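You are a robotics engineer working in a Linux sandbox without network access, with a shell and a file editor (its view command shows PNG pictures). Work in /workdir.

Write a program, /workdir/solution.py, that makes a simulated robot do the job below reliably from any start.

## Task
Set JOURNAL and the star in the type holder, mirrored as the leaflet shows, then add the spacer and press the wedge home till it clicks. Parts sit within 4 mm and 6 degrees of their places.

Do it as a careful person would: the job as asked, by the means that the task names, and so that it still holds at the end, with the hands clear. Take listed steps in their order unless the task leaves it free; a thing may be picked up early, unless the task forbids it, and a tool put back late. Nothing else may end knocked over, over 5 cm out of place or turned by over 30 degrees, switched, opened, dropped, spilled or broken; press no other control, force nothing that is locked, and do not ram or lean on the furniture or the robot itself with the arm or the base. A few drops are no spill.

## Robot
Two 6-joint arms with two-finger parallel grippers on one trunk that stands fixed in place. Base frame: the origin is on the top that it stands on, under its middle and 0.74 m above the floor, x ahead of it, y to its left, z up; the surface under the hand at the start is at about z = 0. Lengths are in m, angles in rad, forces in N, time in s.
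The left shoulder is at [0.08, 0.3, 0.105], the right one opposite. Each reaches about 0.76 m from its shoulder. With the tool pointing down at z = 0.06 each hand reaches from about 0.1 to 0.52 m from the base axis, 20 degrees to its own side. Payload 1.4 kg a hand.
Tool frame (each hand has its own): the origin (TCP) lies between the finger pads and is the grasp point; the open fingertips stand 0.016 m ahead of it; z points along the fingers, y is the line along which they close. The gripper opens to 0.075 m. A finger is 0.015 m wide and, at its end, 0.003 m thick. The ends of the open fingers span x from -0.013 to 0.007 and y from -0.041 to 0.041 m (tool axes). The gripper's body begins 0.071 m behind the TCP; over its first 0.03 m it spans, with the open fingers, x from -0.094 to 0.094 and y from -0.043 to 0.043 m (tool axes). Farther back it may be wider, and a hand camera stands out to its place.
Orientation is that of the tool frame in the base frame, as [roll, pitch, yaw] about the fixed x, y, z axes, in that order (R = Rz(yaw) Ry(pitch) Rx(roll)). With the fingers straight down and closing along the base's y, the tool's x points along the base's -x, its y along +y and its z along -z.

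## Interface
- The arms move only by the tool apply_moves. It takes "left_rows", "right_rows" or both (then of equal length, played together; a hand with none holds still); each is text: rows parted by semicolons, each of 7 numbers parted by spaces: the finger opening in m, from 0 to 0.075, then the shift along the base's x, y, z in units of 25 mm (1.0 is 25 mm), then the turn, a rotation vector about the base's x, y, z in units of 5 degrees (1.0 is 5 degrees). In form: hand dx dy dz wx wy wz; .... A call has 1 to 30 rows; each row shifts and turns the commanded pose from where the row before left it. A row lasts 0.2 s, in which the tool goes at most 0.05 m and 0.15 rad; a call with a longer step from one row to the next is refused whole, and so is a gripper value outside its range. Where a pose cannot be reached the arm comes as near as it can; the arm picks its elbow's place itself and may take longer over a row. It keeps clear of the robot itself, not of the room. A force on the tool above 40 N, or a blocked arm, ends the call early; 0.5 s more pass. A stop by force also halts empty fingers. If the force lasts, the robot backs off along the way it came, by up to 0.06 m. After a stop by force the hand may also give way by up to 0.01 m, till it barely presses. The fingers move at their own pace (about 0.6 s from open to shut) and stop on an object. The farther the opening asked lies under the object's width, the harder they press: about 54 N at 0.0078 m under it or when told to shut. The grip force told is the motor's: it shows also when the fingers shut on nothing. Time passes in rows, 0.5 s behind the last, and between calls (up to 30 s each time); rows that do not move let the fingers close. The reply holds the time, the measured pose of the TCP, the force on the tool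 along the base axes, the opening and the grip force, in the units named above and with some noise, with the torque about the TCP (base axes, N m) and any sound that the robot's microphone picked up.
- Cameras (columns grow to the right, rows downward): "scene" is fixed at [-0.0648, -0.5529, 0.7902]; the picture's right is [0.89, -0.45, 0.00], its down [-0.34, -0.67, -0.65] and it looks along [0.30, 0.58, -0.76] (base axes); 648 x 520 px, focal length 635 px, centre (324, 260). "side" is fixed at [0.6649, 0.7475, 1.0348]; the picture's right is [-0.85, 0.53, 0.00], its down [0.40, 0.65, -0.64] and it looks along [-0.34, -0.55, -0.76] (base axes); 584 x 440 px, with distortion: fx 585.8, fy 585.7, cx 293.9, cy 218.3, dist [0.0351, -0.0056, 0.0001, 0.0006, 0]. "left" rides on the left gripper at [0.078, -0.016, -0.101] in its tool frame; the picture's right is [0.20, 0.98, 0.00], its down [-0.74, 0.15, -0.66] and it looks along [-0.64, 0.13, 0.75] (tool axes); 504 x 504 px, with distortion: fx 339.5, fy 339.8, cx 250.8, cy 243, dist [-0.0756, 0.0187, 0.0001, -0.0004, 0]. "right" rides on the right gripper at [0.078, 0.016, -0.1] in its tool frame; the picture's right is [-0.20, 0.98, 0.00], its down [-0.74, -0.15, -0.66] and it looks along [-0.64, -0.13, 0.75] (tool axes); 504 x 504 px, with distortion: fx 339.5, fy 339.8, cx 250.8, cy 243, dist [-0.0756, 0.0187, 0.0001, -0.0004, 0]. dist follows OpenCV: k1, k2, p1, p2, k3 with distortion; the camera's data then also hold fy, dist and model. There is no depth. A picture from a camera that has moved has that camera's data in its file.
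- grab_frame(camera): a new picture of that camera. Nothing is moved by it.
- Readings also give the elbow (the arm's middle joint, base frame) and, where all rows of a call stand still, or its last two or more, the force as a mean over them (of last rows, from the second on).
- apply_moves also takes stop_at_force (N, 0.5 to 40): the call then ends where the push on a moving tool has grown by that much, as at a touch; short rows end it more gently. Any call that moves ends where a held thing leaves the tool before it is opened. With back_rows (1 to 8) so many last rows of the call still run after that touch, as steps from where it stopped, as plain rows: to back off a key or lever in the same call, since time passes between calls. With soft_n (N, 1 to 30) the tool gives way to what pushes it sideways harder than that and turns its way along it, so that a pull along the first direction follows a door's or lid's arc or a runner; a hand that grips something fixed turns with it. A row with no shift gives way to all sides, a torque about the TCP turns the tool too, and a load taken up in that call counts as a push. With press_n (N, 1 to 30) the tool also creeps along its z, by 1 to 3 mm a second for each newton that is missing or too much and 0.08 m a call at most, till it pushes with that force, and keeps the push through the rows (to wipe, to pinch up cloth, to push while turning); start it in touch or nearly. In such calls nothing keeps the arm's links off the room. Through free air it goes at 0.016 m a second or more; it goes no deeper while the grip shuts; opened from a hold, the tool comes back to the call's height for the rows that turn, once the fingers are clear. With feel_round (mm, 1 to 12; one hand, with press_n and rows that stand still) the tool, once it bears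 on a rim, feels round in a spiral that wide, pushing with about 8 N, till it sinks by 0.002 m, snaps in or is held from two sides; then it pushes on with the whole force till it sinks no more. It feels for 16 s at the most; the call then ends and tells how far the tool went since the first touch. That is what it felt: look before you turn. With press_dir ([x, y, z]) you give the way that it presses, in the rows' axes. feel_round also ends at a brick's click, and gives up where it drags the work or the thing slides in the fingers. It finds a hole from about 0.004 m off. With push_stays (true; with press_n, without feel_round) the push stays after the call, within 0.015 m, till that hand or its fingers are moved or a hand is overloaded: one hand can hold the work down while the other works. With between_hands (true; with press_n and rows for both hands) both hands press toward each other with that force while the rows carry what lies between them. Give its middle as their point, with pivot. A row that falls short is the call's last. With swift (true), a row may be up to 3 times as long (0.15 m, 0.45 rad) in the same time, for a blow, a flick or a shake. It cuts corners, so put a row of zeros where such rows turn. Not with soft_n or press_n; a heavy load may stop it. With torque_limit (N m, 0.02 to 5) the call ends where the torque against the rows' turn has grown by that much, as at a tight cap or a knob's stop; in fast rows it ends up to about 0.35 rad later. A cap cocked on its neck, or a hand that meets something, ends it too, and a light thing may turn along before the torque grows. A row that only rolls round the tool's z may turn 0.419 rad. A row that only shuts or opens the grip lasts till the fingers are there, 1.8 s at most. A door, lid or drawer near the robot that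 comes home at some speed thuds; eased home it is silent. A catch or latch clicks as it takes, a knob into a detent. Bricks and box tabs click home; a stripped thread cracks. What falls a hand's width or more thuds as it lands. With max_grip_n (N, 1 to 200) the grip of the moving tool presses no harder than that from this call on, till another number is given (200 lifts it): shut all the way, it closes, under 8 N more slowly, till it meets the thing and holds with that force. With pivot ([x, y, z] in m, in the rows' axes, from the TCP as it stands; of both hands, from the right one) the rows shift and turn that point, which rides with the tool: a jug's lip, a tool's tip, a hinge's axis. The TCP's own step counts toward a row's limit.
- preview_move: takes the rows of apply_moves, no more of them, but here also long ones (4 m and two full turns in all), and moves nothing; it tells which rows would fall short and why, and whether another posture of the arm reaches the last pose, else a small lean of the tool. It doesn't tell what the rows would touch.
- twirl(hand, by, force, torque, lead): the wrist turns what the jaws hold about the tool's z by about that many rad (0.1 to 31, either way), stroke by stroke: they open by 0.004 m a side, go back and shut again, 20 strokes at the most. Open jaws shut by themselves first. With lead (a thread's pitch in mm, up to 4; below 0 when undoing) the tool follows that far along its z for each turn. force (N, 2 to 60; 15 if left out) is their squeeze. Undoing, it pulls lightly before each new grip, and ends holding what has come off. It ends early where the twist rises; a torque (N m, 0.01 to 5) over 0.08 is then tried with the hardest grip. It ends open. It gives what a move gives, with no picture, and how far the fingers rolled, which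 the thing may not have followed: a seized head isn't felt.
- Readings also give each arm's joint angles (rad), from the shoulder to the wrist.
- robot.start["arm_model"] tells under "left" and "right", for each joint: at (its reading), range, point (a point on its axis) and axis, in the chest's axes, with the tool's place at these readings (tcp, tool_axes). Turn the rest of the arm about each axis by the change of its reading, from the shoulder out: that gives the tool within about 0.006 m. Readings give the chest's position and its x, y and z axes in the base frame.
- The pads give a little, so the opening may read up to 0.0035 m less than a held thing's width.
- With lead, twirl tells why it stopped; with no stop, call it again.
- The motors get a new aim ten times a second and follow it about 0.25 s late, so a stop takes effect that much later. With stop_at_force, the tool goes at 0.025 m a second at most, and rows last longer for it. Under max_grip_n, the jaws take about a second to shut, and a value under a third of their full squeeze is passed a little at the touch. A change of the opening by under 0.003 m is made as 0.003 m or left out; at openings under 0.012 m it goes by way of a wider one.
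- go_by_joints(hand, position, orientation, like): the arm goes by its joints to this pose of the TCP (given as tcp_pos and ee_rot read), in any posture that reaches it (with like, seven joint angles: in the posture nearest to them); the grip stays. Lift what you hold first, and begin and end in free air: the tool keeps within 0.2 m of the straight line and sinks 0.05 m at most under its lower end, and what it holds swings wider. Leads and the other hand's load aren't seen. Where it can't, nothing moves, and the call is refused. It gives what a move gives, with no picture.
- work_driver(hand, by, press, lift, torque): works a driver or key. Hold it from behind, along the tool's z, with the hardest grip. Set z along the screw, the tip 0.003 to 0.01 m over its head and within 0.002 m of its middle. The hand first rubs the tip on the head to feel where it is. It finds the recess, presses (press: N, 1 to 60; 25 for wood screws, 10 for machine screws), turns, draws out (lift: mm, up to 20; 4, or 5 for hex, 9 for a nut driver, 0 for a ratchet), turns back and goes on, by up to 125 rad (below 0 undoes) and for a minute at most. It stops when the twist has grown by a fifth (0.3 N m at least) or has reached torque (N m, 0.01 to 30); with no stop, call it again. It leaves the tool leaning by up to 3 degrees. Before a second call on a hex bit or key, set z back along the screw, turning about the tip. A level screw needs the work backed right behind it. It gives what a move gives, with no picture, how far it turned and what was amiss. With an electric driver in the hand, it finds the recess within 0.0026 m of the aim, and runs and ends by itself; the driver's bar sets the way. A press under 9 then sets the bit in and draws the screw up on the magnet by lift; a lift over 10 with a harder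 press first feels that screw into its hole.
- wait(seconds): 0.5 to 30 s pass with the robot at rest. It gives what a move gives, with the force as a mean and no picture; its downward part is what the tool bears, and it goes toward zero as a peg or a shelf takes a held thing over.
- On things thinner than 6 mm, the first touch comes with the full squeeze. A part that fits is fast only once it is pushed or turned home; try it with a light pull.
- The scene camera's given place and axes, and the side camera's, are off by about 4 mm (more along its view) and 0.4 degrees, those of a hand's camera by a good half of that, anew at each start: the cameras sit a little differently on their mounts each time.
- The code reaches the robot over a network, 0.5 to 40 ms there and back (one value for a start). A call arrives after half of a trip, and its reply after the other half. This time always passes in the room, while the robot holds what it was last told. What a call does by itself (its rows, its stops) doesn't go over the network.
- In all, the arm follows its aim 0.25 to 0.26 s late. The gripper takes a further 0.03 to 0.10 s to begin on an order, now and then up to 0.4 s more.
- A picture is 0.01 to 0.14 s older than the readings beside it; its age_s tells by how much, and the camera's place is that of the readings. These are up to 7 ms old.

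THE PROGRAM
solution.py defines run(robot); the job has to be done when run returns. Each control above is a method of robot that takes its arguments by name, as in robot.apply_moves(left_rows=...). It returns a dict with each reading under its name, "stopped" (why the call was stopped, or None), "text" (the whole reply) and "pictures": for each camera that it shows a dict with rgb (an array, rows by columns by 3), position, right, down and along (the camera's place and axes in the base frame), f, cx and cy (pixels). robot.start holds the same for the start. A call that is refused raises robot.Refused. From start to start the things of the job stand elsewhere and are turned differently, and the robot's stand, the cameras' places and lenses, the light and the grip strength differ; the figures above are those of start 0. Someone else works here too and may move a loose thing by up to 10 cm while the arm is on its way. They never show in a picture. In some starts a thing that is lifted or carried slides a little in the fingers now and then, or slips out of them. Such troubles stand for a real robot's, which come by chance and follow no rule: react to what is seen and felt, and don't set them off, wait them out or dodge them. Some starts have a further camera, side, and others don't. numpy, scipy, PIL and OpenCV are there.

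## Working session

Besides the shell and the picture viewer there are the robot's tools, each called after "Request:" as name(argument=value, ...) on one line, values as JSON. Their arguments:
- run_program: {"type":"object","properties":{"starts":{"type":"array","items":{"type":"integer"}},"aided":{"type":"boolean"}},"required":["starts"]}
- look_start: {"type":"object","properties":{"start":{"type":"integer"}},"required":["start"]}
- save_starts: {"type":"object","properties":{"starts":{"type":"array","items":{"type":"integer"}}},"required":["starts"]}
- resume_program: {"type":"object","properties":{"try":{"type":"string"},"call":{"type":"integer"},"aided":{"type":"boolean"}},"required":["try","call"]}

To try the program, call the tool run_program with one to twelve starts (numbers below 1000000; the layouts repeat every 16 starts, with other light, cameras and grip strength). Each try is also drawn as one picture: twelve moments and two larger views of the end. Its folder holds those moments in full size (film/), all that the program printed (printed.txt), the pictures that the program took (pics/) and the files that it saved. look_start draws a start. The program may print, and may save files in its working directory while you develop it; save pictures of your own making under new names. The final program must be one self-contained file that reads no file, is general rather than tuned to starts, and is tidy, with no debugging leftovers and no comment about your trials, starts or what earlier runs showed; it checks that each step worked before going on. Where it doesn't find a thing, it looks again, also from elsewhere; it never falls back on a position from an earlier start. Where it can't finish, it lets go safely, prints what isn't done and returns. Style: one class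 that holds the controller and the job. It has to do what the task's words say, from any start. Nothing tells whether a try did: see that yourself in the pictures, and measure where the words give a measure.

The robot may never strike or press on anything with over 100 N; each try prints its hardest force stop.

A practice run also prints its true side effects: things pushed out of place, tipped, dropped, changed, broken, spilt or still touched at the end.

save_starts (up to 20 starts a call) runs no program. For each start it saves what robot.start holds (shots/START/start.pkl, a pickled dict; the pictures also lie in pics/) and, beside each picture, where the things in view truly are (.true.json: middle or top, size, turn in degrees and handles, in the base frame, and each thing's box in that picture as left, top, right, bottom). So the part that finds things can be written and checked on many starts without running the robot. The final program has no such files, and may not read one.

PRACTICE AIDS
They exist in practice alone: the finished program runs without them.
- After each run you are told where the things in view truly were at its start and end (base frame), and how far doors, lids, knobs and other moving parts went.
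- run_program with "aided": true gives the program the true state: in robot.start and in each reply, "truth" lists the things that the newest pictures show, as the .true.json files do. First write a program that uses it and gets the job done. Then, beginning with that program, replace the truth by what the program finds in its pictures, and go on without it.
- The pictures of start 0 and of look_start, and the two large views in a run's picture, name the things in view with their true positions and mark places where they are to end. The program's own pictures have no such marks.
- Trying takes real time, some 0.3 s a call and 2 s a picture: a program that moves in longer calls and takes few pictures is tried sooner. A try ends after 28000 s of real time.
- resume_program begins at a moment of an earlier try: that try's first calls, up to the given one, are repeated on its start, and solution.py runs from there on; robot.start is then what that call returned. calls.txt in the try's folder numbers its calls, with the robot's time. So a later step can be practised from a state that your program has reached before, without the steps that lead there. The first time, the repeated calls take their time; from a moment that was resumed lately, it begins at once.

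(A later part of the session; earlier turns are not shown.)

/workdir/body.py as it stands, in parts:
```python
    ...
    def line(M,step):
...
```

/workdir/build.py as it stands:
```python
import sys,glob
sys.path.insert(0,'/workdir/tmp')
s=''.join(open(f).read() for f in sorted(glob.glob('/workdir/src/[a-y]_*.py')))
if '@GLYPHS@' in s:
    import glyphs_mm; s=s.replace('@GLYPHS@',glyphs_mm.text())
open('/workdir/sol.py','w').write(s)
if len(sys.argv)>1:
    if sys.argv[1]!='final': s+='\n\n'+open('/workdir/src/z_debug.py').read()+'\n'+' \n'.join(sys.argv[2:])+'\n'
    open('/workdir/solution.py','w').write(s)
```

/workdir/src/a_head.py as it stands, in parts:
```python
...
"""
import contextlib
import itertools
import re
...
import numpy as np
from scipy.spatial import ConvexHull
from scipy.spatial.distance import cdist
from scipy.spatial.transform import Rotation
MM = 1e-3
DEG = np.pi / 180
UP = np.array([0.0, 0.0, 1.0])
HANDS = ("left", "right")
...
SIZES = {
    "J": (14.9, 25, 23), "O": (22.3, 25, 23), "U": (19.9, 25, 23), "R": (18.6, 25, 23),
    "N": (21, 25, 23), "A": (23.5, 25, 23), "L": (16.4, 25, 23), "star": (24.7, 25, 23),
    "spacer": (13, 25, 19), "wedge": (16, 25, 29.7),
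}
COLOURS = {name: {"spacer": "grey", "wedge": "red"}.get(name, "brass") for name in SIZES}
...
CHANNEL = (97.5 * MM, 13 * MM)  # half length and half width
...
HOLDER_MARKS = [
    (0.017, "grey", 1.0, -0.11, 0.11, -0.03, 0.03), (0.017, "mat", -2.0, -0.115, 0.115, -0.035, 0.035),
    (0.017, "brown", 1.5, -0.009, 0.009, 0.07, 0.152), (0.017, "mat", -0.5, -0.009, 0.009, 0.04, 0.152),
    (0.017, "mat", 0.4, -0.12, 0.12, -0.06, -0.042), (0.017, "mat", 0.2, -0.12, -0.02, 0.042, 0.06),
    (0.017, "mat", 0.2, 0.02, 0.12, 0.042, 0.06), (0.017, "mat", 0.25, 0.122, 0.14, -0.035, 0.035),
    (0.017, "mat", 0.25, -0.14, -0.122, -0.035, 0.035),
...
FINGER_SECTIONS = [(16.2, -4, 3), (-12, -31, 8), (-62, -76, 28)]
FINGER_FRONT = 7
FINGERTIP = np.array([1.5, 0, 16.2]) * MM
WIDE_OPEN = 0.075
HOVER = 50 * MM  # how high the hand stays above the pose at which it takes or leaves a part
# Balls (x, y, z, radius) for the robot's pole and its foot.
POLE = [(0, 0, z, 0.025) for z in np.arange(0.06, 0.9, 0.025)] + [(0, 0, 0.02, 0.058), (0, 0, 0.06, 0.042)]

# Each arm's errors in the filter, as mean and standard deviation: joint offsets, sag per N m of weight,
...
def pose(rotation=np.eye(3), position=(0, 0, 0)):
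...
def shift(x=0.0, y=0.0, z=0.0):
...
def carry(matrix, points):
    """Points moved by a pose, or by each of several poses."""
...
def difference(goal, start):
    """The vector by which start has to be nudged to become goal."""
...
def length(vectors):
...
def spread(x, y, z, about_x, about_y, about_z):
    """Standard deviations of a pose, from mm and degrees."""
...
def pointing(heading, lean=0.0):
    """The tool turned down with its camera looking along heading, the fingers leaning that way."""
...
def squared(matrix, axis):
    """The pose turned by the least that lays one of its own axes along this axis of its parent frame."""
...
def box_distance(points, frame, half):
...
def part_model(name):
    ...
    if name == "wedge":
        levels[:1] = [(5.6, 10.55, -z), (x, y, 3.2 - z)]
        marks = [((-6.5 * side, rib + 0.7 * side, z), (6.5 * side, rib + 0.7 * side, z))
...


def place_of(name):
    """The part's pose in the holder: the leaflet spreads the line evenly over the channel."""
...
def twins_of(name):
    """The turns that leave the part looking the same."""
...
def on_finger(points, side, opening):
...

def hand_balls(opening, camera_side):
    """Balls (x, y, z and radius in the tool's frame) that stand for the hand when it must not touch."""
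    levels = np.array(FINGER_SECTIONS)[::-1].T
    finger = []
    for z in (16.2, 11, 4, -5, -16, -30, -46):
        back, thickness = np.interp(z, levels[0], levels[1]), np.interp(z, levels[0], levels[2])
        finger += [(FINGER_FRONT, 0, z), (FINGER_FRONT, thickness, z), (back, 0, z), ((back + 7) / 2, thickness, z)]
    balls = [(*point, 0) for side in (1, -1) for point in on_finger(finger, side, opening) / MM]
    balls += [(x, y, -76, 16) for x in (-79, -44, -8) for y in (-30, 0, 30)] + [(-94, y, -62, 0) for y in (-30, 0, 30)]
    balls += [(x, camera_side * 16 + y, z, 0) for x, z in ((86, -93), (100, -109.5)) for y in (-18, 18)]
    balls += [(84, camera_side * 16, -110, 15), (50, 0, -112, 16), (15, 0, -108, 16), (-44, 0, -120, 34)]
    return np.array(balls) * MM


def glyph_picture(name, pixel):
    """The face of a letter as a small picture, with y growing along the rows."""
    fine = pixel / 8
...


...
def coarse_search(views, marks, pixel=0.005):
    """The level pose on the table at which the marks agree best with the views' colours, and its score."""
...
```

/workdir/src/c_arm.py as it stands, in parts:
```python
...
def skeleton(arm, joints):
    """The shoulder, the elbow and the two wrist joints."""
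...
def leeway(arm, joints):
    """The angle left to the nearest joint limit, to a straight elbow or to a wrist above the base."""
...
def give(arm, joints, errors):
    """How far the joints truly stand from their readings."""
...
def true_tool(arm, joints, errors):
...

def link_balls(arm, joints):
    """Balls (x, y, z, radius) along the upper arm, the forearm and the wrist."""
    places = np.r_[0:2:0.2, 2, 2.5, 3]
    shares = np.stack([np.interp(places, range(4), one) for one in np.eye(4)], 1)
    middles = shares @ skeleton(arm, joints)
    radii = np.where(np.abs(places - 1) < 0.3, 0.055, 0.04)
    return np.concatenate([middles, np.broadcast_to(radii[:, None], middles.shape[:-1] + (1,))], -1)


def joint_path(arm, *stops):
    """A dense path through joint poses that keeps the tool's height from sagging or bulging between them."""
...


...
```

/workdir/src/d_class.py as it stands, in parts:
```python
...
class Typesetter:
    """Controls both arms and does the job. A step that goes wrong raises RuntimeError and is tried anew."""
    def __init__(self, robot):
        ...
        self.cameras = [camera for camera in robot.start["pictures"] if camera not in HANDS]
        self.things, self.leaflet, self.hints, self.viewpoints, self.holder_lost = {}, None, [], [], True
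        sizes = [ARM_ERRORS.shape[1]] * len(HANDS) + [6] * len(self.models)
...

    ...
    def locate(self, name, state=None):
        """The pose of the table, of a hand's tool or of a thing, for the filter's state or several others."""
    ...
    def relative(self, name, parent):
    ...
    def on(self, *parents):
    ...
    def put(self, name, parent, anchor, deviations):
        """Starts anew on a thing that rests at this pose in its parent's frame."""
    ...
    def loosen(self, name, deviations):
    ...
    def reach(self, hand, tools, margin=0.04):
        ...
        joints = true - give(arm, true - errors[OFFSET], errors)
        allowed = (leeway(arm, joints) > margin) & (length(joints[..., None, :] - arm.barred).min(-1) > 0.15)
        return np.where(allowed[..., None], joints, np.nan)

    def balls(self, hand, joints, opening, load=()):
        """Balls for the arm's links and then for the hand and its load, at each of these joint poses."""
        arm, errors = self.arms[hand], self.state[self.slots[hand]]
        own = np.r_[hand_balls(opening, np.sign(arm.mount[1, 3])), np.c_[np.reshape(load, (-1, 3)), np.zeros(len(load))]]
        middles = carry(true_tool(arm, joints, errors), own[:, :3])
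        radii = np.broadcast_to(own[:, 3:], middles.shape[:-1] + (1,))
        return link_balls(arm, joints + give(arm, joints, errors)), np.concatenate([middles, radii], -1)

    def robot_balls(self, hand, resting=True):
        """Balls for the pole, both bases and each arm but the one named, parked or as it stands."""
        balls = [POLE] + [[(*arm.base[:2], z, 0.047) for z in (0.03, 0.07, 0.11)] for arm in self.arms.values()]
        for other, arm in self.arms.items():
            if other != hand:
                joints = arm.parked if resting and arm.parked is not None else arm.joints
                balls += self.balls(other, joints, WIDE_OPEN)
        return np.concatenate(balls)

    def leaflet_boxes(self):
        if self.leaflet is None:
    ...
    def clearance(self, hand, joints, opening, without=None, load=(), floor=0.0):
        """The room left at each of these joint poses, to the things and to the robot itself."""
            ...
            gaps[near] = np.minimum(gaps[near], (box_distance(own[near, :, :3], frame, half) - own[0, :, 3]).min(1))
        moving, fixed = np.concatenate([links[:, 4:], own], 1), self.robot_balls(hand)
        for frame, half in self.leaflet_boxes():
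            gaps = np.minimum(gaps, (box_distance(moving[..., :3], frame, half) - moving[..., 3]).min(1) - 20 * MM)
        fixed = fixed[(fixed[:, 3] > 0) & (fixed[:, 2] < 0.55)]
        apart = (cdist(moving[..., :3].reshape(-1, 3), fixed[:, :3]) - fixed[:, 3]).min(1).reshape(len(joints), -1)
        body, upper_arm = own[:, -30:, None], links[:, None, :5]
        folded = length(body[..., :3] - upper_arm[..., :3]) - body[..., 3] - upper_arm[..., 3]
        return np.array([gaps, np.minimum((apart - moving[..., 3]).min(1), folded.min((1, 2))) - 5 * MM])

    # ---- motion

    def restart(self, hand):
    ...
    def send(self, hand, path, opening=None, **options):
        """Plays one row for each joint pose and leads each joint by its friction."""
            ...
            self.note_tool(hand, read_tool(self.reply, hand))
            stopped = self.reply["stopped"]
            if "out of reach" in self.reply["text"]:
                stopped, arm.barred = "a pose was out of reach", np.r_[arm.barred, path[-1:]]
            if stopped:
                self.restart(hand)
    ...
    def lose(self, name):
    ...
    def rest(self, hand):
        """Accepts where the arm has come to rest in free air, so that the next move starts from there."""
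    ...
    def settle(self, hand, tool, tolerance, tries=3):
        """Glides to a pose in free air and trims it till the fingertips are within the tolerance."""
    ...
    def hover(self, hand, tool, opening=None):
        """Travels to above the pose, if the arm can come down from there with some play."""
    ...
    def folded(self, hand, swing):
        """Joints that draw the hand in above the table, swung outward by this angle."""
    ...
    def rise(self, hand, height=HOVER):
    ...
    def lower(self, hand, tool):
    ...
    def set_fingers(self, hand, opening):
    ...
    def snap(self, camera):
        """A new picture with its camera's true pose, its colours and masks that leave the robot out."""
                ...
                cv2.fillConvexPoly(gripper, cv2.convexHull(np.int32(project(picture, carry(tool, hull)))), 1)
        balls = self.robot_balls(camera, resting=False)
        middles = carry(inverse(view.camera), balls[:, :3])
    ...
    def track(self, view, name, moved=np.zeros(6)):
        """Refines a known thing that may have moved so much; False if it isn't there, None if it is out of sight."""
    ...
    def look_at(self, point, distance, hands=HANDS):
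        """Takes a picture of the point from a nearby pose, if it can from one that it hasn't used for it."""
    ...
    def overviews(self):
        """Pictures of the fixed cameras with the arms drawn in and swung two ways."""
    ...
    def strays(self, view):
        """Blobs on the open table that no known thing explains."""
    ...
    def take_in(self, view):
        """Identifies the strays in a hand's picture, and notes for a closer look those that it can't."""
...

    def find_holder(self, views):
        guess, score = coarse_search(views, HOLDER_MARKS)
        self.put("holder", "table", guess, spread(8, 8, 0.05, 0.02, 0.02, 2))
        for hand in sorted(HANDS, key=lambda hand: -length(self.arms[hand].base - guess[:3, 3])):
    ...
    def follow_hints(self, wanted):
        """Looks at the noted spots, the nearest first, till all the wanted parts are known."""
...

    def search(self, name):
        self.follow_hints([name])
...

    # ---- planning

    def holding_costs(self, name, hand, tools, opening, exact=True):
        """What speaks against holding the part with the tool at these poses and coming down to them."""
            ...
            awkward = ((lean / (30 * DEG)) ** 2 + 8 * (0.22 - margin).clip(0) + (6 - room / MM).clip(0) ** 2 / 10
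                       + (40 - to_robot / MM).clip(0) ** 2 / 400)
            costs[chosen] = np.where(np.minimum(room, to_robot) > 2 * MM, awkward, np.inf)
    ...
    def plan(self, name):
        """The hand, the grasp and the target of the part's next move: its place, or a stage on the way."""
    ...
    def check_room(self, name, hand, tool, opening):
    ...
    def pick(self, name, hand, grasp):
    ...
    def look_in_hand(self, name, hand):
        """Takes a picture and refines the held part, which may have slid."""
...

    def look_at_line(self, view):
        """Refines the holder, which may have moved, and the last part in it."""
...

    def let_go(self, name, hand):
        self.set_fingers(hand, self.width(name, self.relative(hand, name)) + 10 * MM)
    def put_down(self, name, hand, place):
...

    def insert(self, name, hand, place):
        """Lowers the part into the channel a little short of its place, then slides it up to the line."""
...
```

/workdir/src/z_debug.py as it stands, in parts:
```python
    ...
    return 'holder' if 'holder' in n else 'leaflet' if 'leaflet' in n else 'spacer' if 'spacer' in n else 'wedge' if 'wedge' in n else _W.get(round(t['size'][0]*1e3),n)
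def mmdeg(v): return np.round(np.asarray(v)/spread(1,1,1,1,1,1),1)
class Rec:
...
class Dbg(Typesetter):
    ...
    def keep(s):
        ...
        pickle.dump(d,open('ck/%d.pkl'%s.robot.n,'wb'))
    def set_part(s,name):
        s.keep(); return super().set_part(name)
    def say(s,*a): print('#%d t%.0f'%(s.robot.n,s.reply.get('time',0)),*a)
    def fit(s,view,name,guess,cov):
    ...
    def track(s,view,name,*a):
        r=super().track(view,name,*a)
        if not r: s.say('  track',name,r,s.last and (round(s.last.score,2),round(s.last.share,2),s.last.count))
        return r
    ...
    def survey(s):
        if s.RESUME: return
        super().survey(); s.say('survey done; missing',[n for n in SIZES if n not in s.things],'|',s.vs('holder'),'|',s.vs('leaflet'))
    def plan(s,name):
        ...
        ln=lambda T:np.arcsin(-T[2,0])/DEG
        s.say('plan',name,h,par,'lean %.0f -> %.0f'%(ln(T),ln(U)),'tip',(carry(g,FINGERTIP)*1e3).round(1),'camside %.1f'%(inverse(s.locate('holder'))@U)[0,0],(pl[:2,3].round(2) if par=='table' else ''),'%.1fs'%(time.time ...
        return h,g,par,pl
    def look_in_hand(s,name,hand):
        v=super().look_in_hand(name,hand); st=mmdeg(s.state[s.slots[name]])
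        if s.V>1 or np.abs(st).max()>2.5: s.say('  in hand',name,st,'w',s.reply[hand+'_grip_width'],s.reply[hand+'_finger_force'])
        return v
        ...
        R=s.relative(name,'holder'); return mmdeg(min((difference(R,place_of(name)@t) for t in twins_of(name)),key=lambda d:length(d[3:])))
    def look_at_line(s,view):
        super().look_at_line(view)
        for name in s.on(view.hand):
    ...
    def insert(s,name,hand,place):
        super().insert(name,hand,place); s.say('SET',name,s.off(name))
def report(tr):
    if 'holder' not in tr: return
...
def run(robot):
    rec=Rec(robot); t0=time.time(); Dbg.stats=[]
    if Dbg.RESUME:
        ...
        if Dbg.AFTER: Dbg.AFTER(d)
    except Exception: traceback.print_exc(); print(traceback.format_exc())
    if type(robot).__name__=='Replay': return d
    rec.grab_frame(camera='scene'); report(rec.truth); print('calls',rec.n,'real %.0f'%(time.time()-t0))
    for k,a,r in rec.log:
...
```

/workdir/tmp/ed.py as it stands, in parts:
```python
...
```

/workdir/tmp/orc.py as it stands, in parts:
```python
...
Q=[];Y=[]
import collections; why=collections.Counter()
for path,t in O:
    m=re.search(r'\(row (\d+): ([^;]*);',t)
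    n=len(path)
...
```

```bash
cd /workdir && cat > tmp/e1.py <<'E'
from ed import Ed
with Ed('a_head.py') as e:
    e.rep("import contextlib\n","import collections\nimport contextlib\n")
    e.rep("from scipy.spatial import ConvexHull\n","from scipy.spatial import ConvexHull, KDTree\n")
    e.between('def hand_balls','def glyph_picture','''def hand_balls(opening, camera_side):
    """Balls that stand for the hand: x, y, z in the tool's frame, radius, and the berth that the robot gives them."""
    levels = np.array(FINGER_SECTIONS)[::-1].T
    finger = []
    for z in (16.2, 11, 4, -5, -16, -30, -46):
        back, thickness = np.interp(z, levels[0], levels[1]), np.interp(z, levels[0], levels[2])
        finger += [(FINGER_FRONT, 0, z), (FINGER_FRONT, thickness, z), (back, 0, z), ((back + 7) / 2, thickness, z)]
    balls = [(*point, 0, 15) for side in (1, -1) for point in on_finger(finger, side, opening) / MM]
    balls += [(x, y, -76, 16, 28) for x in (-79, -44, -8) for y in (-30, 0, 30)]
    balls += [(-94, y, -62, 0, 28) for y in (-30, 0, 30)]
    balls += [(x, camera_side * 16 + y, z, 0, 3) for x, z in ((86, -93), (100, -109.5)) for y in (-18, 18)]
    balls += [(84, camera_side * 16, -110, 15, 3), (50, 0, -112, 16, 3), (15, 0, -108, 16, 3), (-44, 0, -120, 34, 3)]
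    return np.array(balls) * MM


''')
    e.rep('"wedge": (16, 25, 29.7)','"wedge": (16, 25, 30)')
    e.rep("levels[:1] = [(5.6, 10.55, -z), (x, y, 3.2 - z)]","levels = [(5.7, 10.65, -z), (x + 0.15, y + 0.15, 3.2 - z), (x + 0.15, y + 0.15, z)]")
    e.rep("# Balls (x, y, z, radius) for the robot's pole and its foot.\nPOLE = [(0, 0, z, 0.025) for z in np.arange(0.06, 0.9, 0.025)] + [(0, 0, 0.02, 0.058), (0, 0, 0.06, 0.042)]",
      "# Balls (x, y, z, radius) for the robot's pole and its foot.\nPOLE = np.array([(0, 0, z, 0.025) for z in np.arange(0.06, 0.9, 0.025)])\nFOOT = [(0, 0, 0.02, 0.056), (0, 0, 0.06, 0.04)]")
with Ed('d_class.py') as e:
    e.rep("self.things, self.leaflet, self.hints, self.viewpoints, self.holder_lost = {}, None, [], [], True",
          "self.things, self.leaflet, self.hints, self.viewpoints = {}, None, [], []\n        self.holder_lost, self.clicked = True, False")
    e.rep("allowed = (leeway(arm, joints) > margin) & (length(joints[..., None, :] - arm.barred).min(-1) > 0.15)",
          "allowed = (leeway(arm, joints) > margin) & (KDTree(arm.barred).query(np.nan_to_num(joints))[0] > 0.15)")
    e.between('    def balls(','    def leaflet_boxes','''    def balls(self, hand, joints, opening, load=()):
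        """Balls for the arm's links and then for the hand and its load, at each of these joint poses."""
        arm, errors = self.arms[hand], self.state[self.slots[hand]]
        own = np.array([*hand_balls(opening, np.sign(arm.mount[1, 3])), *[(*point, 0, 0) for point in load]])
        middles = carry(true_tool(arm, joints, errors), own[:, :3])
        sizes = np.broadcast_to(own[:, 3:], middles.shape[:-1] + (2,))
        return link_balls(arm, joints + give(arm, joints, errors)), np.concatenate([middles, sizes], -1)

    def robot_balls(self, hand, resting=True):
        """Balls for the foot, both bases and each arm but the one named, parked or as it stands."""
        balls = [FOOT] + [[(*arm.base[:2], z, 0.047) for z in (0.03, 0.07, 0.11)] for arm in self.arms.values()]
        for other, arm in self.arms.items():
            if other != hand:
                joints = arm.parked if resting and arm.parked is not None else arm.joints
                balls += [some[:, :4] for some in self.balls(other, joints, WIDE_OPEN)]
        return np.concatenate(balls)

''')
    e.between('        moving, fixed = np.concatenate([links[:, 4:], own], 1)','    # ---- motion','''        moving, fixed = np.concatenate([links[:, 4:], own], 1), self.robot_balls(hand)
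        for frame, half in self.leaflet_boxes():
            gaps = np.minimum(gaps, (box_distance(moving[..., :3], frame, half) - moving[..., 3]).min(1) - 20 * MM)
        fixed = fixed[fixed[:, 3] > 0]
        to_fixed = (cdist(moving[..., :3].reshape(-1, 3), fixed[:, :3]) - fixed[:, 3]).min(1).reshape(len(joints), -1)
        to_pole = length(moving[..., :2]) - POLE[0, 3] - moving[..., 3] - 8 * MM
        to_upper_arm = (length(own[:, :, None, :3] - links[:, None, :5, :3]) - links[:, None, :5, 3]).min(2)
        to_robot = np.c_[to_fixed - moving[..., 3:].sum(-1), to_upper_arm - own[..., 3:].sum(-1), to_pole]
        return np.array([gaps, to_robot.min(1) + 6 * MM])

''')
    e.rep("balls = self.robot_balls(camera, resting=False)","balls = np.r_[POLE, self.robot_balls(camera, resting=False)]")
    e.rep("+ (40 - to_robot / MM).clip(0) ** 2 / 400)","+ (35 - to_robot / MM).clip(0) ** 2 / 250)")
    e.rep('''            stopped = self.reply["stopped"]
''','''            stopped = self.reply["stopped"]
            if re.search("snap|click", str(self.reply.get("heard"))) and self.is_set("spacer"):
                self.clicked = True
''')
    e.between('    def search(self, name):','    # ---- planning','''    def scan(self, first):
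        """Pictures of the whole table from the hands, beginning near a spot."""
        spots = np.array(list(itertools.product(np.arange(-0.1, 0.8, 0.2), np.arange(-0.7, 0.8, 0.2), [0])))
        spots = spots[cdist(spots, [arm.base for arm in self.arms.values()]).min(1) < 0.68]
        for spot in sorted(spots, key=lambda spot: length(spot - first)):
            view = self.look_at(spot, 0.26)
            if view is not None:
                yield view

    def search(self, name):
        """Looks for a part where it was noted, then with the fixed cameras, then all over the table."""
        last = [hint.spot for hint in self.hints if hint.colour == COLOURS[name]] + [self.locate("holder")[:3, 3]]
        self.follow_hints([name])
        if name not in self.things:
            self.hints = [blob for view in self.overviews() for blob in self.strays(view)]
            self.follow_hints([name])
        views = self.scan(last[0])
        while name not in self.things:
            view, self.hints = next(views, None), []
            if view is None:
                raise RuntimeError("it isn't to be seen")
            self.take_in(view)
            self.follow_hints([name])

''')
    e.between('    def insert(self, name, hand, place):',None,'''    def room_before(self, name):
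        """How much of the channel is free beside the part's place, toward the wedge's end."""
        later = [other for other in self.on("holder") if place_of(other)[0, 3] < place_of(name)[0, 3]]
        ends = [self.relative(other, "holder")[0, 3] + self.models[other].half[0] for other in later]
        return place_of(name)[0, 3] - self.models[name].half[0] - max([-CHANNEL[0], *ends])

    def insert(self, name, hand, place):
        """Lowers the part into the channel a little short of its place, then slides it up to the line."""
        short = np.clip(self.room_before(name), MM, 4 * MM)
        entry = shift(-short) @ place

        def tool(goal, height):
            return self.locate("holder") @ shift(z=height) @ goal @ self.relative(hand, name)

        self.hover(hand, tool(entry, 0))
        self.look_at_line(self.look_in_hand(name, hand))
        self.check_room(name, hand, tool(place, MM), 30 * MM)
        self.steer(name, hand, shift(z=28 * MM) @ entry, spread(2, 2, 3, 3, 3, 3))
        self.steer(name, hand, shift(z=12 * MM) @ entry, spread(1.5, 0.8, 2, 2, 2, 1.5))
        self.lower(hand, tool(entry, 2 * MM))
        self.look_at_line(self.look_in_hand(name, hand))
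        if self.relative(name, "holder")[2, 3] - place[2, 3] > (8 if name == "wedge" else 6) * MM:
            raise RuntimeError("it doesn't go into the channel")
        if short > 2 * MM:
            goal = shift(0.6 * MM if self.on("holder") else 0) @ place
            self.steer(name, hand, shift(z=2.5 * MM) @ goal, spread(0.8, 1.5, 2.5, 3, 3, 3))
        if name != "wedge":
            self.lower(hand, shift(z=place[2, 3] - self.relative(name, "holder")[2, 3]) @ self.locate(hand))
        left = self.relative(name, "holder")[:3, 3] * [1, 0, 1]
        self.let_go(name, hand)
        self.put(name, "holder", pose(place[:3, :3], left), spread(1.5, 0.5, 1.5, 2, 2, 2))
        self.rise(hand, 45 * MM)
        self.confirm(name, self.snap(hand))

    def confirm(self, name, view):
        """Makes sure that a part which was let go is there, if need be from elsewhere."""
        for _ in range(3):
            if view is not None:
                self.look_at_line(view, [other for other in self.on("holder") if other != name])
                if self.track(view, name) or self.track(view, name, spread(4, 2, 3, 6, 6, 6)):
                    return
            view = self.look_at(self.locate(name)[:3, 3], 0.2)
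        self.lose(name)
        raise RuntimeError("it isn't seen in the holder")

    def is_set(self, name):
        if name not in self.on("holder"):
            return False
        errors = difference(self.relative(name, "holder"), place_of(name) @ twins_of(name))
        height = 9 if name == "wedge" and not self.clicked else 3.5
        return np.any(np.all(np.abs(errors) < spread(3.5, 2, height, 5, 5, 5), 1))

    def move(self, name):
        """Finds the part, or takes it to its place or to a stage on the way there."""
        if name not in self.things:
            return self.search(name)
        hand, grasp, parent, place = self.plan(name)
        if name not in self.on(hand):
            self.pick(name, hand, grasp)
        (self.insert if parent == "holder" else self.put_down)(name, hand, place)

    def press_wedge(self):
        """Presses the wedge's head with the shut fingertips, harder and harder till it clicks."""
        heading, lean = (grid.ravel() for grid in np.meshgrid(np.arange(0, 360, 10), np.arange(-25, 41, 5)))
        contacts = FINGERTIP + np.outer(np.tanh(lean / 15), [4 * MM, 0, 0])
        touches = pose(pointing(heading * DEG, lean * DEG)) @ pose(position=-contacts)

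        def tools(height):
            return shift(*carry(self.locate("wedge"), self.models["wedge"].half * UP) + height * UP) @ touches

        costs = np.array([self.holding_costs("wedge", hand, tools(0), 0.0) for hand in HANDS])
        if np.isinf(costs.min()):
            raise RuntimeError("no hand reaches it")
        hand, touch = HANDS[costs.argmin() // len(touches)], costs.argmin() % len(touches)
        self.hover(hand, tools(0)[touch], 0.0)
        for height in (30 * MM, 10 * MM, 4 * MM):
            self.settle(hand, tools(height)[touch], MM)
            self.look_at_line(self.snap(hand))
        self.lower(hand, tools(-3 * MM)[touch])
        for force in (12, 18, 24, 30):
            if not self.clicked:
                self.send(hand, [self.arms[hand].aim] * 12, press_n=force, press_dir=[0, 0, -1])
        self.rest(hand)
        self.rise(hand)
        self.set_fingers(hand, WIDE_OPEN)
        self.look_at_line(self.snap(hand), self.on("holder"))
        if not self.clicked:
            raise RuntimeError("it didn't click")

    # ---- the job

    def recover(self):
        """Lifts a hand that is still down among the things."""
        for hand in HANDS:
            height = carry(self.locate(hand), FINGERTIP)[2]
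            if height < HOVER:
                self.rise(hand, HOVER + 25 * MM - height)

    def steps_left(self):
        """What is still to do, in order: each step in words, as a method and with its arguments."""
        steps = [("survey the table", self.survey)] * (self.leaflet is None)
        steps += [("find the holder", self.find_holder)] * self.holder_lost
        steps += [(f"set {name}", self.move, name) for name in self.on(*HANDS) + list(SIZES) if not self.is_set(name)]
        return steps + [("press the wedge home", self.press_wedge)] * (not self.clicked)

    def attempt(self, task, step, *arguments):
        try:
            self.recover()
            step(*arguments)
        except (RuntimeError, self.robot.Refused) as trouble:
            print(f"Trouble ({task}): {trouble}")

    def set_aside(self, name, hand):
        stages = self.stages(name, [squared(self.locate(name), 2)[:3, :3]])
        costs = self.holding_costs(name, hand, stages @ self.relative(hand, name), 0.04)
        self.put_down(name, hand, stages[costs.argmin()])

    def work(self):
        tries = collections.Counter()
        while not self.clicked and tries[self.steps_left()[0][0]] < 16:
            task, *step = self.steps_left()[0]
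            tries[task] += 1
            self.attempt(task, *step)
        for _, hand in itertools.product(range(3), HANDS):
            for name in self.on(hand):
                self.attempt(f"put {name} down", self.set_aside, name, hand)
        for hand in HANDS:
            self.attempt(f"draw the {hand} hand back", self.follow, hand, self.folded(hand, 70 * DEG), WIDE_OPEN)
        left = dict.fromkeys(task for task, *_ in self.steps_left())
        print("Not done: " + "; ".join(left) if left else "The line is set and the wedge has clicked home.")


def run(robot):
    Typesetter(robot).work()
''')
    e.between('    def look_at_line(','    def let_go','''    def look_at_line(self, view, names=None):
        """Refines the holder, which may have moved, and these parts in it, or else the last one."""
        self.loosen("holder", spread(0.2, 0.2, 0, 0, 0, 0.1))
        if not (self.track(view, "holder") or self.track(view, "holder", spread(6, 6, 0, 0, 0, 3))):
            self.holder_lost = True
            raise RuntimeError("the holder isn't where it was")
        for name in self.on("holder")[-1:] if names is None else names:
            self.track(view, name, spread(0.7, 0.1, 0.3, 0.3, 0.3, 0.5))

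''')
    e.rep('''    def find_holder(self, views):
        guess, score = coarse_search(views, HOLDER_MARKS)
''','''    def find_holder(self, views=None):
        """Finds the holder in the fixed cameras' pictures or else all over the table, and measures it."""
        self.measure_holder(views or self.overviews())
        if self.holder_lost:
            self.measure_holder(list(self.scan(self.locate("holder")[:3, 3])))
        if self.holder_lost:
            raise RuntimeError("it isn't to be seen")

    def measure_holder(self, views):
        guess, _ = coarse_search(views, HOLDER_MARKS)
''')
with Ed('c_arm.py') as e:
    e.between('def link_balls','def joint_path','''def link_balls(arm, joints):
    """Balls (x, y, z, radius, berth) along the upper arm, the forearm and the wrist."""
    places = np.r_[0:2:0.2, 2, 2.5, 3]
    shares = np.stack([np.interp(places, range(4), one) for one in np.eye(4)], 1)
    middles = shares @ skeleton(arm, joints)
    sizes = [(0.055 if abs(place - 1) < 0.3 else 0.04, 0.01) for place in places]
    return np.concatenate([middles, np.broadcast_to(sizes, middles.shape[:-1] + (2,))], -1)


''')
with Ed('z_debug.py') as e:
    e.rep('''    def set_part(s,name):
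        s.keep(); return super().set_part(name)
''','''    def attempt(s,task,*a):
        s.keep(); t=s.robot.n; super().attempt(task,*a)
        if s.V>0: s.say('-- end',task,'from',t)
    def press_wedge(s):
        super().press_wedge(); s.say('PRESSED',s.off('wedge'))
''')
    e.rep('''    def look_at_line(s,view):
        super().look_at_line(view)''','''    def look_at_line(s,view,*a):
        super().look_at_line(view,*a)''')
    e.rep("        if s.RESUME: return\n","")
    e.rep("        s.say('plan',name","        if s.V>0 or par=='table': s.say('plan',name")
    e.rep("super().insert(name,hand,place); s.say('SET',name,s.off(name))","super().insert(name,hand,place)\n        if s.V>0 or np.abs(s.off(name)).max()>2.5: s.say('SET',name,s.off(name))")
    e.rep("if s.V>1 or np.abs(st).max()>2.5:","if s.V>1 or np.abs(st).max()>4:")
    e.rep("if not r: s.say('  track'","if r is False or (r is None and s.V>0): s.say('  track'")
E
cd tmp && python3 e1.py && cd .. && python3 build.py dbg "Dbg.V=1" && python3 -c "import solution" && cat > tmp/orc8.py <<'E'
exec(open('tmp/orc5.py').read().split("if __name__")[0])
c=s.clearance(hand,QB,.045,floor=-1)[1]; print(len(QB),np.quantile(c,[0,.05,.25,.5,.75,.95,1])*1e3)
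c2=s.clearance(hand,QF,.045,floor=-1)[1]; print(np.quantile(c2,[0,.01,.05,.25,.5,.75,.95,1])*1e3)
E
python3 tmp/orc8.py
```

```text
0 [672 234   0 175]
1 [671 233   0 183]
2 [748 234  12  95]
3 [890 125  62  36]
1289 [-63.33 -11.47   1.33   6.91  11.77  28.81  63.19]
[-21.5   -6.41   2.8   21.85  39.91  56.74  75.04  87.48]
```

```bash
cd /workdir && cat > tmp/e2.py <<'E'
from ed import Ed
with Ed('z_debug.py') as e:
    e.rep("def mmdeg(v)",'''import builtins
_OUT=[]
def print(*a,loud=False):
    t=' '.join(str(x) for x in a)
    if _OUT: _OUT[0].write(t+'\\n'); _OUT[0].flush()
    if loud or not _OUT or t.startswith(('Trouble','Not done','The line','TRUTH','calls','Traceback')): builtins.print(t[:400] if not t.startswith('Traceback') else t[-700:])
def mmdeg(v)''')
    e.rep("    rec=Rec(robot); t0","    if type(robot).__name__!='Replay': _OUT[:]=[open('v.txt','w')]\n    rec=Rec(robot); t0")
    e.rep("traceback.print_exc(); print(traceback.format_exc())","print(traceback.format_exc())")
    e.rep("print('calls',rec.n,'real %.0f'%(time.time()-t0))","print('calls',rec.n,'real %.0f'%(time.time()-t0),'sim %.0f'%d.reply['time'])")
    e.rep("        s.keep(); t=s.robot.n;","        s.keep(); t=s.robot.n; s.say('-- begin',task) if s.V>1 else 0;")
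    e.rep("if s.V>1 or np.abs(st).max()>4:","if s.V>1 or np.abs(st).max()>2:")
E
cd tmp && python3 e2.py && cd .. && python3 build.py dbg "Dbg.V=1"
```

```text
(no output)
```

Request:
run_program(starts=[1,2,3,4], aided=true)

```text
start 1: the program ran to its end; ended at 530 s after 766 calls; force stops 0; side effects: none; picture: runs/017_start1/film.png
truly, at the start (base frame, m): type holder middle [0.389, -0.043, 0.012], turned -92.0 degrees; brass letter middle [0.176, -0.139, 0.012], turned 116.0 degrees; brass letter middle [0.257, -0.126, 0.012], turned -172.0 degrees; brass letter middle [0.413, 0.213, 0.012], turned -14.0 degrees; brass letter middle [0.35, -0.279, 0.012], turned -106.0 degrees; brass letter middle [0.245, 0.062, 0.012], turned -13.0 degrees; brass letter middle [0.121, 0.001, 0.012], turned 30.0 degrees; brass letter middle [0.184, 0.15, 0.012], turned -111.0 degrees; brass star middle [0.263, 0.308, 0.012], turned -86.0 degrees; silver spacer middle [0.095, -0.442, 0.01], turned 100.0 degrees; red wedge middle [0.213, -0.473, 0.008], turned -118.0 degrees; leaflet middle [0.639, -0.005, 0.133], turned -91.0 degrees
truly, at the end (base frame, m): type holder middle [0.389, -0.043, 0.012], turned -92.0 degrees; brass letter middle [0.328, -0.13, 0.026], turned -91.0 degrees; brass letter middle [0.328, -0.112, 0.026], turned -91.0 degrees; brass letter middle [0.329, -0.09, 0.026], turned -92.0 degrees; brass letter middle [0.329, -0.071, 0.026], turned -92.0 degrees; brass letter middle [0.33, -0.051, 0.026], turned -92.0 degrees; brass letter middle [0.331, -0.028, 0.026], turned -92.0 degrees; brass letter middle [0.331, -0.008, 0.026], turned -92.0 degrees; brass star middle [0.332, 0.013, 0.026], turned -92.0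 degrees; silver spacer middle [0.332, 0.032, 0.024], turned 89.0 degrees; red wedge middle [0.209, 0.002, 0.015], turned -91.0 degrees
Trouble (set J): it isn't where it was
Trouble (set wedge): it isn't seen in the hand
Trouble (set wedge): it isn't seen in the hand
Trouble (set wedge): it isn't seen in the hand
Trouble (set wedge): it isn't seen in the hand
Trouble (set wedge): it isn't seen in the hand
Trouble (set wedge): it isn't seen in the hand
Trouble (set wedge): it isn't seen in the hand
Trouble (set wedge): it isn't seen in the hand
Trouble (set wedge): it isn't seen in the hand
Trouble (set wedge): it isn't seen in the hand
Trouble (set wedge): it isn't seen in the hand
Trouble (set wedge): it isn't seen in the hand
Trouble (set wedge): it isn't seen in the hand
Trouble (set wedge): it isn't seen in the hand
Trouble (set wedge): it isn't seen in the hand
Not done: set wedge; press the wedge home
TRUTH J [-1, 1, 0] y1 t0 | O [0, 0, 0] y1 t0 | U [0, 1, 0] y0 t0 | R [1, 0, 0] y0 t0 | N [1, 0, 0] y0 t0 | A [1, 1, 0] y0 t0 | L [1, 0, 0] y0 t0 | star [1, 0, 0] y0 t0 | spacer [1, -1, 1] y-179 t0 | wedge [50, -122, -14] y1 t0
calls 766 real 482 sim 530

start 2: the program ran to its end; ended at 4315 s after 3064 calls; force stops 4, the hardest at 46 N; side effects: none; picture: runs/017_start2/film.png
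truly, at the start (base frame, m): type holder middle [0.324, 0.1, 0.012], turned -90.0 degrees; brass letter middle [0.14, 0.081, 0.012], turned -71.0 degrees; brass letter middle [0.109, -0.17, 0.012], turned 155.0 degrees; brass letter middle [0.318, 0.277, 0.012], turned 4.0 degrees; brass letter middle [0.23, -0.186, 0.012], turned 79.0 degrees; brass letter middle [0.135, 0.319, 0.012], turned 138.0 degrees; brass letter middle [0.232, 0.398, 0.012], turned -100.0 degrees; brass letter middle [0.204, 0.329, 0.012], turned -4.0 degrees; brass star middle [0.156, 0.443, 0.012], turned 17.0 degrees; silver spacer middle [0.19, -0.041, 0.01], turned 48.0 degrees; red wedge middle [0.453, -0.07, 0.008], turned -45.0 degrees
truly, at the end (base frame, m): type holder middle [0.324, 0.1, 0.012], turned -90.0 degrees; brass letter middle [0.267, 0.015, 0.029], turned -88.0 degrees; brass letter middle [0.109, -0.17, 0.012], turned 155.0 degrees; brass letter middle [0.318, 0.277, 0.012], turned 4.0 degrees; brass letter middle [0.23, -0.186, 0.012], turned 79.0 degrees; brass letter middle [0.135, 0.319, 0.012], turned 138.0 degrees; brass letter middle [0.232, 0.398, 0.012], turned -100.0 degrees; brass letter middle [0.204, 0.329, 0.012], turned -4.0 degrees; brass star middle [0.156, 0.443, 0.012], turned 17.0 degrees; silver spacer middle [0.19, -0.041, 0.01], turned 48.0 degrees; red wedge middle [0.453, -0.07, 0.008], turned -45.0 degrees
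Trouble (set J): it slipped out
Trouble (set J): it isn't to be seen
Trouble (set J): it isn't to be seen
Trouble (set J): it isn't to be seen
Trouble (set J): it isn't to be seen
Trouble (set J): it isn't to be seen
Trouble (set J): it isn't to be seen
Trouble (set J): it isn't to be seen
Trouble (set J): it isn't to be seen
Trouble (set J): it isn't to be seen
Trouble (set J): it isn't to be seen
Trouble (set J): it isn't to be seen
Trouble (set J): it isn't to be seen
Trouble (set J): it isn't to be seen
Trouble (set J): it isn't to be seen
Trouble (set J): it isn't to be seen
Not done: set J; set O; set U; set R; set N; set A; set L; set star; set spacer; set wedge; press the wedge home
TRUTH J [-5, 2, 3] y2 t18 | O [199, -156, -14] y-115 t0 | U [-226, 53, -14] y94 t0 | R [257, -35, -14] y169 t0 | N [-228, -130, -14] y-132 t0 | A [-284, -33, -14] y-10 t0 | L [-195, -61, -14] y86 t0 | star [-288, -109, -14] y107 t0 | spacer [215, -75, -14] y138 t0 | wedge [259, 188, -21] y45 t90
calls 3064 real 2748 sim 4315

start 3: the program ran to its end; ended at 4792 s after 3318 calls; force stops 0; side effects: none; picture: runs/017_start3/film.png
truly, at the start (base frame, m): type holder middle [0.37, -0.317, 0.012], turned 157.0 degrees; brass letter middle [0.174, -0.287, 0.012], turned 119.0 degrees; brass letter middle [0.23, -0.654, 0.012], turned 85.0 degrees; brass letter middle [0.105, 0.135, 0.012], turned -111.0 degrees; brass letter middle [0.302, -0.589, 0.012], turned -75.0 degrees; brass letter middle [0.181, -0.11, 0.012], turned -129.0 degrees; brass letter middle [0.463, -0.135, 0.012], turned -178.0 degrees; brass letter middle [0.326, -0.127, 0.012], turned -117.0 degrees; brass star middle [0.324, 0.14, 0.012], turned -111.0 degrees; silver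 spacer middle [0.41, -0.669, 0.01], turned 63.0 degrees; red wedge middle [0.155, -0.651, 0.008], turned 75.0 degrees; leaflet middle [0.632, -0.411, 0.133], turned -91.0 degrees
truly, at the end (base frame, m): type holder middle [0.37, -0.317, 0.012], turned 157.0 degrees; brass letter middle [0.311, -0.228, 0.026], turned 157.0 degrees; brass letter middle [0.328, -0.235, 0.026], turned 157.0 degrees; brass letter middle [0.348, -0.243, 0.026], turned 156.0 degrees; brass letter middle [0.365, -0.252, 0.026], turned 156.0 degrees; brass letter middle [0.198, -0.099, 0.011], turned -60.0 degrees; brass letter middle [0.463, -0.135, 0.012], turned -178.0 degrees; brass letter middle [0.326, -0.127, 0.012], turned -117.0 degrees; brass star middle [0.324, 0.14, 0.012], turned -111.0 degrees; silver spacer middle [0.41, -0.669, 0.01], turned 63.0 degrees; red wedge middle [0.155, -0.651, 0.008], turned 75.0 degrees
Trouble (set N): it slipped out
Trouble (set N): it isn't to be seen
Trouble (set N): it isn't to be seen
Trouble (set N): it isn't to be seen
Trouble (set N): it isn't to be seen
Trouble (set N): it isn't to be seen
Trouble (set N): it isn't to be seen
Trouble (set N): it isn't to be seen
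Trouble (set N): it isn't to be seen
Trouble (set N): it isn't to be seen
Trouble (set N): it isn't to be seen
Trouble (set N): it isn't to be seen
Trouble (set N): it isn't to be seen
Trouble (set N): it isn't to be seen
Trouble (set N): it isn't to be seen
Trouble (set N): it isn't to be seen
Not done: set N; set A; set L; set star; set spacer; set wedge; press the wedge home
TRUTH J [-1, 0, 0] y0 t0 | O [0, 0, 0] y0 t0 | U [0, -1, 0] y-1 t0 | R [1, 1, 0] y-1 t0 | N [234, -74, -15] y143 t90 | A [-1, -145, -14] y25 t0 | L [149, -99, -14] y86 t0 | star [276, -344, -14] y92 t0 | spacer [-100, 367, -14] y-94 t0 | wedge [156, 450, -21] y-82 t90
calls 3318 real 3096 sim 4792

start 4: the program ran to its end; ended at 118 s after 97 calls; force stops 0; side effects: none; picture: runs/017_start4/film.png
truly, at the start (base frame, m): type holder middle [0.233, -0.086, 0.012], turned 147.0 degrees; brass letter middle [0.355, -0.344, 0.012], turned 107.0 degrees; brass letter middle [0.513, -0.312, 0.012], turned 3.0 degrees; brass letter middle [0.157, 0.342, 0.012], turned -153.0 degrees; brass letter middle [0.21, -0.323, 0.012], turned 163.0 degrees; brass letter middle [0.216, 0.204, 0.012], turned -89.0 degrees; brass letter middle [0.423, 0.095, 0.012], turned 128.0 degrees; brass letter middle [0.279, 0.238, 0.012], turned 105.0 degrees; brass star middle [0.464, 0.196, 0.012], turned 59.0 degrees; silver spacer middle [0.373, -0.281, 0.01], turned -89.0 degrees; red wedge middle [0.368, -0.398, 0.008], turned -179.0 degrees; leaflet middle [0.569, -0.059, 0.133], turned -87.0 degrees
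truly, at the end (base frame, m): type holder middle [0.233, -0.086, 0.012], turned 147.0 degrees; brass letter middle [0.19, 0.012, 0.026], turned 148.0 degrees; brass letter middle [0.513, -0.312, 0.012], turned 3.0 degrees; brass letter middle [0.157, 0.342, 0.012], turned -153.0 degrees; brass letter middle [0.21, -0.323, 0.012], turned 163.0 degrees; brass letter middle [0.216, 0.204, 0.012], turned -89.0 degrees; brass letter middle [0.423, 0.095, 0.012], turned 128.0 degrees; brass letter middle [0.279, 0.238, 0.012], turned 105.0 degrees; brass star middle [0.464, 0.196, 0.012], turned 59.0 degrees; silver spacer middle [0.373, -0.281, 0.01], turned -89.0 degrees; red wedge middle [0.368, -0.398, 0.008], turned -179.0 degrees
Trouble (set O): no grasp brings it to the holder
Trouble (set O): no grasp brings it to the holder
Trouble (set O): no grasp brings it to the holder
Trouble (set O): no grasp brings it to the holder
Trouble (set O): no grasp brings it to the holder
Trouble (set O): no grasp brings it to the holder
Trouble (set O): no grasp brings it to the holder
Trouble (set O): no grasp brings it to the holder
Trouble (set O): no grasp brings it to the holder
Trouble (set O): no grasp brings it to the holder
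Trouble (set O): no grasp brings it to the holder
Trouble (set O): no grasp brings it to the holder
Trouble (set O): no grasp brings it to the holder
Trouble (set O): no grasp brings it to the holder
Trouble (set O): no grasp brings it to the holder
Trouble (set O): no grasp brings it to the holder
Not done: set O; set U; set R; set N; set A; set L; set star; set spacer; set wedge; press the wedge home
TRUTH J [0, 0, 0] y1 t0 | O [-429, 96, -14] y-144 t0 | U [248, -259, -14] y60 t0 | R [-139, 270, -14] y16 t0 | N [163, -175, -14] y124 t0 | A [-47, -196, -14] y-19 t0 | L [172, -238, -14] y-42 t0 | star [15, -303, -14] y-88 t0 | spacer [-149, 146, -14] y124 t0 | wedge [-194, 247, -21] y34 t90
calls 97 real 100 sim 118
```

```bash
cd /workdir
grep -n -m1 -B28 "slipped" runs/017_start2/v.txt | cut -c1-220; echo; grep -n -m1 -B8 -A12 "slipped" runs/017_start3/v.txt | cut -c1-220; echo; grep -n -m1 -B12 -A6 "seen in the hand" runs/017_start1/v.txt | cut -c1-220; grep -n "stopped\|force" runs/017_start2/v.txt | cut -c1-250 | head
```

```text
1-#39 t49  identify brass [0.243, 0.391] d0.25 A vs truth [13. -9.] -2
2-#39 t49  identify brass [0.172, 0.437] d0.21 star vs truth [15. -7.] -2
3-#45 t62  identify brass [0.149, 0.313] d0.24 N vs truth [10.  2.] -2
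4-#45 t62  identify brass [0.214, 0.32] d0.23 L vs truth [11.  0.] -2
5-#60 t70  identify brass [0.139, 0.085] d0.21 J vs truth [-2.  5.] -0
6-#63 t72  identify grey [0.184, -0.04] d0.21 spacer vs truth [-6. -1.] 177
7-#66 t74  identify brass [0.22, -0.19] d0.21 R vs truth [-11.  -5.] -2
8-#66 t74  identify brass [0.105, -0.174] d0.24 None 
9-#69 t76  identify brass [0.098, -0.166] d0.22 O vs truth [-12.   4.] -1
10-#72 t80  identify red [0.436, -0.094] d0.21 wedge vs truth [-10. -19.] 20
11-#77 t88  identify brass [0.324, 0.263] d0.21 U vs truth [  8. -14.] -2
12-#77 t88 survey done; missing [] | vs truth [-1. -9.] -2 | vs truth [-2.  7.] 1
13-#77 t88 -- end survey the table from 0
14-#81 t88 plan J right holder lean 0 -> 0 tip [4. 0. 1.] camside 1.0  1.0s 4
15-#98 t108   held J [-3.9 -3.2 50.5  0.1 -0.1  0.2] F [1.1, 1.7, -0.7]
16-   #99 apply_moves stopped in row 4 (right hand): the held thing left the tool; the commanded pose is now the measured one ['stopped in row 4 (right hand): the held thing left the tool; the commanded pose is now the m
17:Trouble (set J): it slipped out

45-#255 t192   held R [-2.8 -0.7 30.5  0.   0.1  0.3] F [-0.2, 0.4, -1.0]
46-#258 t194   held R [-3.4  0.2 10.5  0.1 -0.6  0. ] F [-0.9, -0.3, -0.2]
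47-#260 t196   held R [-3.9  0.4  2.5  0.1 -0.5 -0. ] F [-0.1, -0.3, 0.0]
48-#263 t198   held R [ 0.5  0.4  2.   0.  -0.2 -0.2] F [1.1, 0.1, -1.1]
49-#267 t202 SET R [ 0.6  0.3 -0.4  0.   0.1 -0.3]
50-#267 t202 -- end set R from 236
51-#271 t202 plan N right holder lean 0 -> -0 tip [0. 0. 1.] camside 1.0  1.0s 4
52-   #281 apply_moves stopped in row 7 (right hand): the held thing left the tool; the commanded pose is now the measured one ['stopped in row 7 (right hand): the held thing left the tool; the commanded pose is now the 
53:Trouble (set N): it slipped out
54-#281 t213 -- end set N from 267
55-#284 t216  identify brass [0.193, -0.098] d0.21 None 
56-#309 t254  identify brass [0.2, -0.1] d0.20 None 
57-#335 t288  identify brass [0.196, -0.102] d0.21 None 
58-#338 t293  identify brass [0.202, -0.104] d0.20 None 
59-#341 t295  identify brass [0.198, -0.101] d0.21 None 
60-#344 t297  identify brass [0.21, -0.099] d0.20 None 
61-#350 t311  identify brass [0.193, -0.103] d0.21 None 
62-#353 t312  identify brass [0.194, -0.103] d0.26 None 
63-#356 t315  identify brass [0.195, -0.103] d0.21 None 
64-#359 t320  identify brass [0.186, -0.101] d0.21 None 
65-#371 t340  identify brass [0.193, -0.094] d0.21 None 

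111-#500 t403   track J None None
112-#500 t403   track O None None
113-#500 t403   track U None None
114-#500 t403   track R None None
115-#500 t403   track N None None
116-#500 t403 SET spacer [ 1.2 -0.   0.7  1.6  0.  -0.1]
117-#500 t403 -- end set spacer from 470
118-#604 t403 plan wedge right table lean -37 -> 52 tip [ 1.6  0.  -3.8] camside 0.6 [ 0.18 -0.09] 13.0s 104
119-#624 t434 -- end set wedge from 500
120-#628 t434 plan wedge left holder lean 8 -> 7 tip [-4.1  0.   0.5] camside -1.0  1.1s 4
121-#648 t459   track wedge False (np.float64(0.54), np.float64(1.0), 164)
122-#648 t459   track wedge False (np.float64(0.55), np.float64(1.0), 164)
123:Trouble (set wedge): it isn't seen in the hand
124-#648 t459 -- end set wedge from 624
125-#650 t459 plan wedge left holder lean 8 -> 8 tip [-3.6 -0.   1. ] camside -1.0  0.8s 2
126-#653 t461   held wedge [-3.4 -0.8 50.5 -0.4  0.6 -0.1] F [-1.0, 0.8, 0.3]
127-#655 t462   track wedge False (np.float64(0.52), np.float64(1.0), 164)
128-#655 t462   track wedge False (np.float64(0.53), np.float64(1.0), 168)
129-Trouble (set wedge): it isn't seen in the hand
16:   #99 apply_moves stopped in row 4 (right hand): the held thing left the tool; the commanded pose is now the measured one ['stopped in row 4 (right hand): the held thing left the tool; the commanded pose is now the measured one']
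21:   #300 apply_moves stopped in row 9 (right hand): the arm was blocked; the commanded pose is now the measured one ['the right forearm leant on something, up to 37 N', 'stops so far: 1', 'stopped in row 9 (right hand): the arm was blocked; the com
22:   #302 apply_moves stopped in row 8 (right hand): the arm was blocked (forearm on something outside); the commanded pose is now the measured one ['the right forearm leant on something, up to 33 N', 'hardest press of base, trunk or arm so far: 33 
23:   #304 apply_moves stopped in row 5 (right hand): the arm was blocked; the commanded pose is now the measured one ['the right forearm leant on something, up to 20 N', 'hardest press of base, trunk or arm so far: 33 N', 'stops so far: 3', 'stopped
94:   #484 apply_moves stopped in row 4 (right hand): the arm was blocked; the commanded pose is now the measured one ['the right forearm leant on something, up to 17 N', 'hardest press of base, trunk or arm so far: 33 N', 'stops so far: 4', 'stopped
95:   #486 apply_moves stopped in row 5 (right hand): the arm was blocked; the commanded pose is now the measured one ['the right forearm leant on something, up to 17 N', 'hardest press of base, trunk or arm so far: 33 N', 'stops so far: 5', 'stopped
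96:   #488 apply_moves stopped in row 4 (right hand): the arm was blocked (forearm on something outside); the commanded pose is now the measured one ['the right forearm leant on something, up to 18 N', 'hardest press of base, trunk or arm so far: 33 
97:   #490 apply_moves stopped in row 4 (right hand): the arm was blocked (forearm on something outside); the commanded pose is now the measured one ['the right forearm leant on something, up to 35 N', 'hardest press of base, trunk or arm so far: 33 
98:   #492 apply_moves stopped in row 2 (right hand): the arm was blocked (forearm on something outside); the commanded pose is now the measured one ['the right forearm leant on something, up to 22 N', 'hardest press of base, trunk or arm so far: 33 
99:   #494 apply_moves stopped in row 11 (right hand): the arm was blocked; the commanded pose is now the measured one ['the right forearm leant on something, up to 37 N', 'hardest press of base, trunk or arm so far: 33 N', 'stops so far: 9', 'stoppe
```

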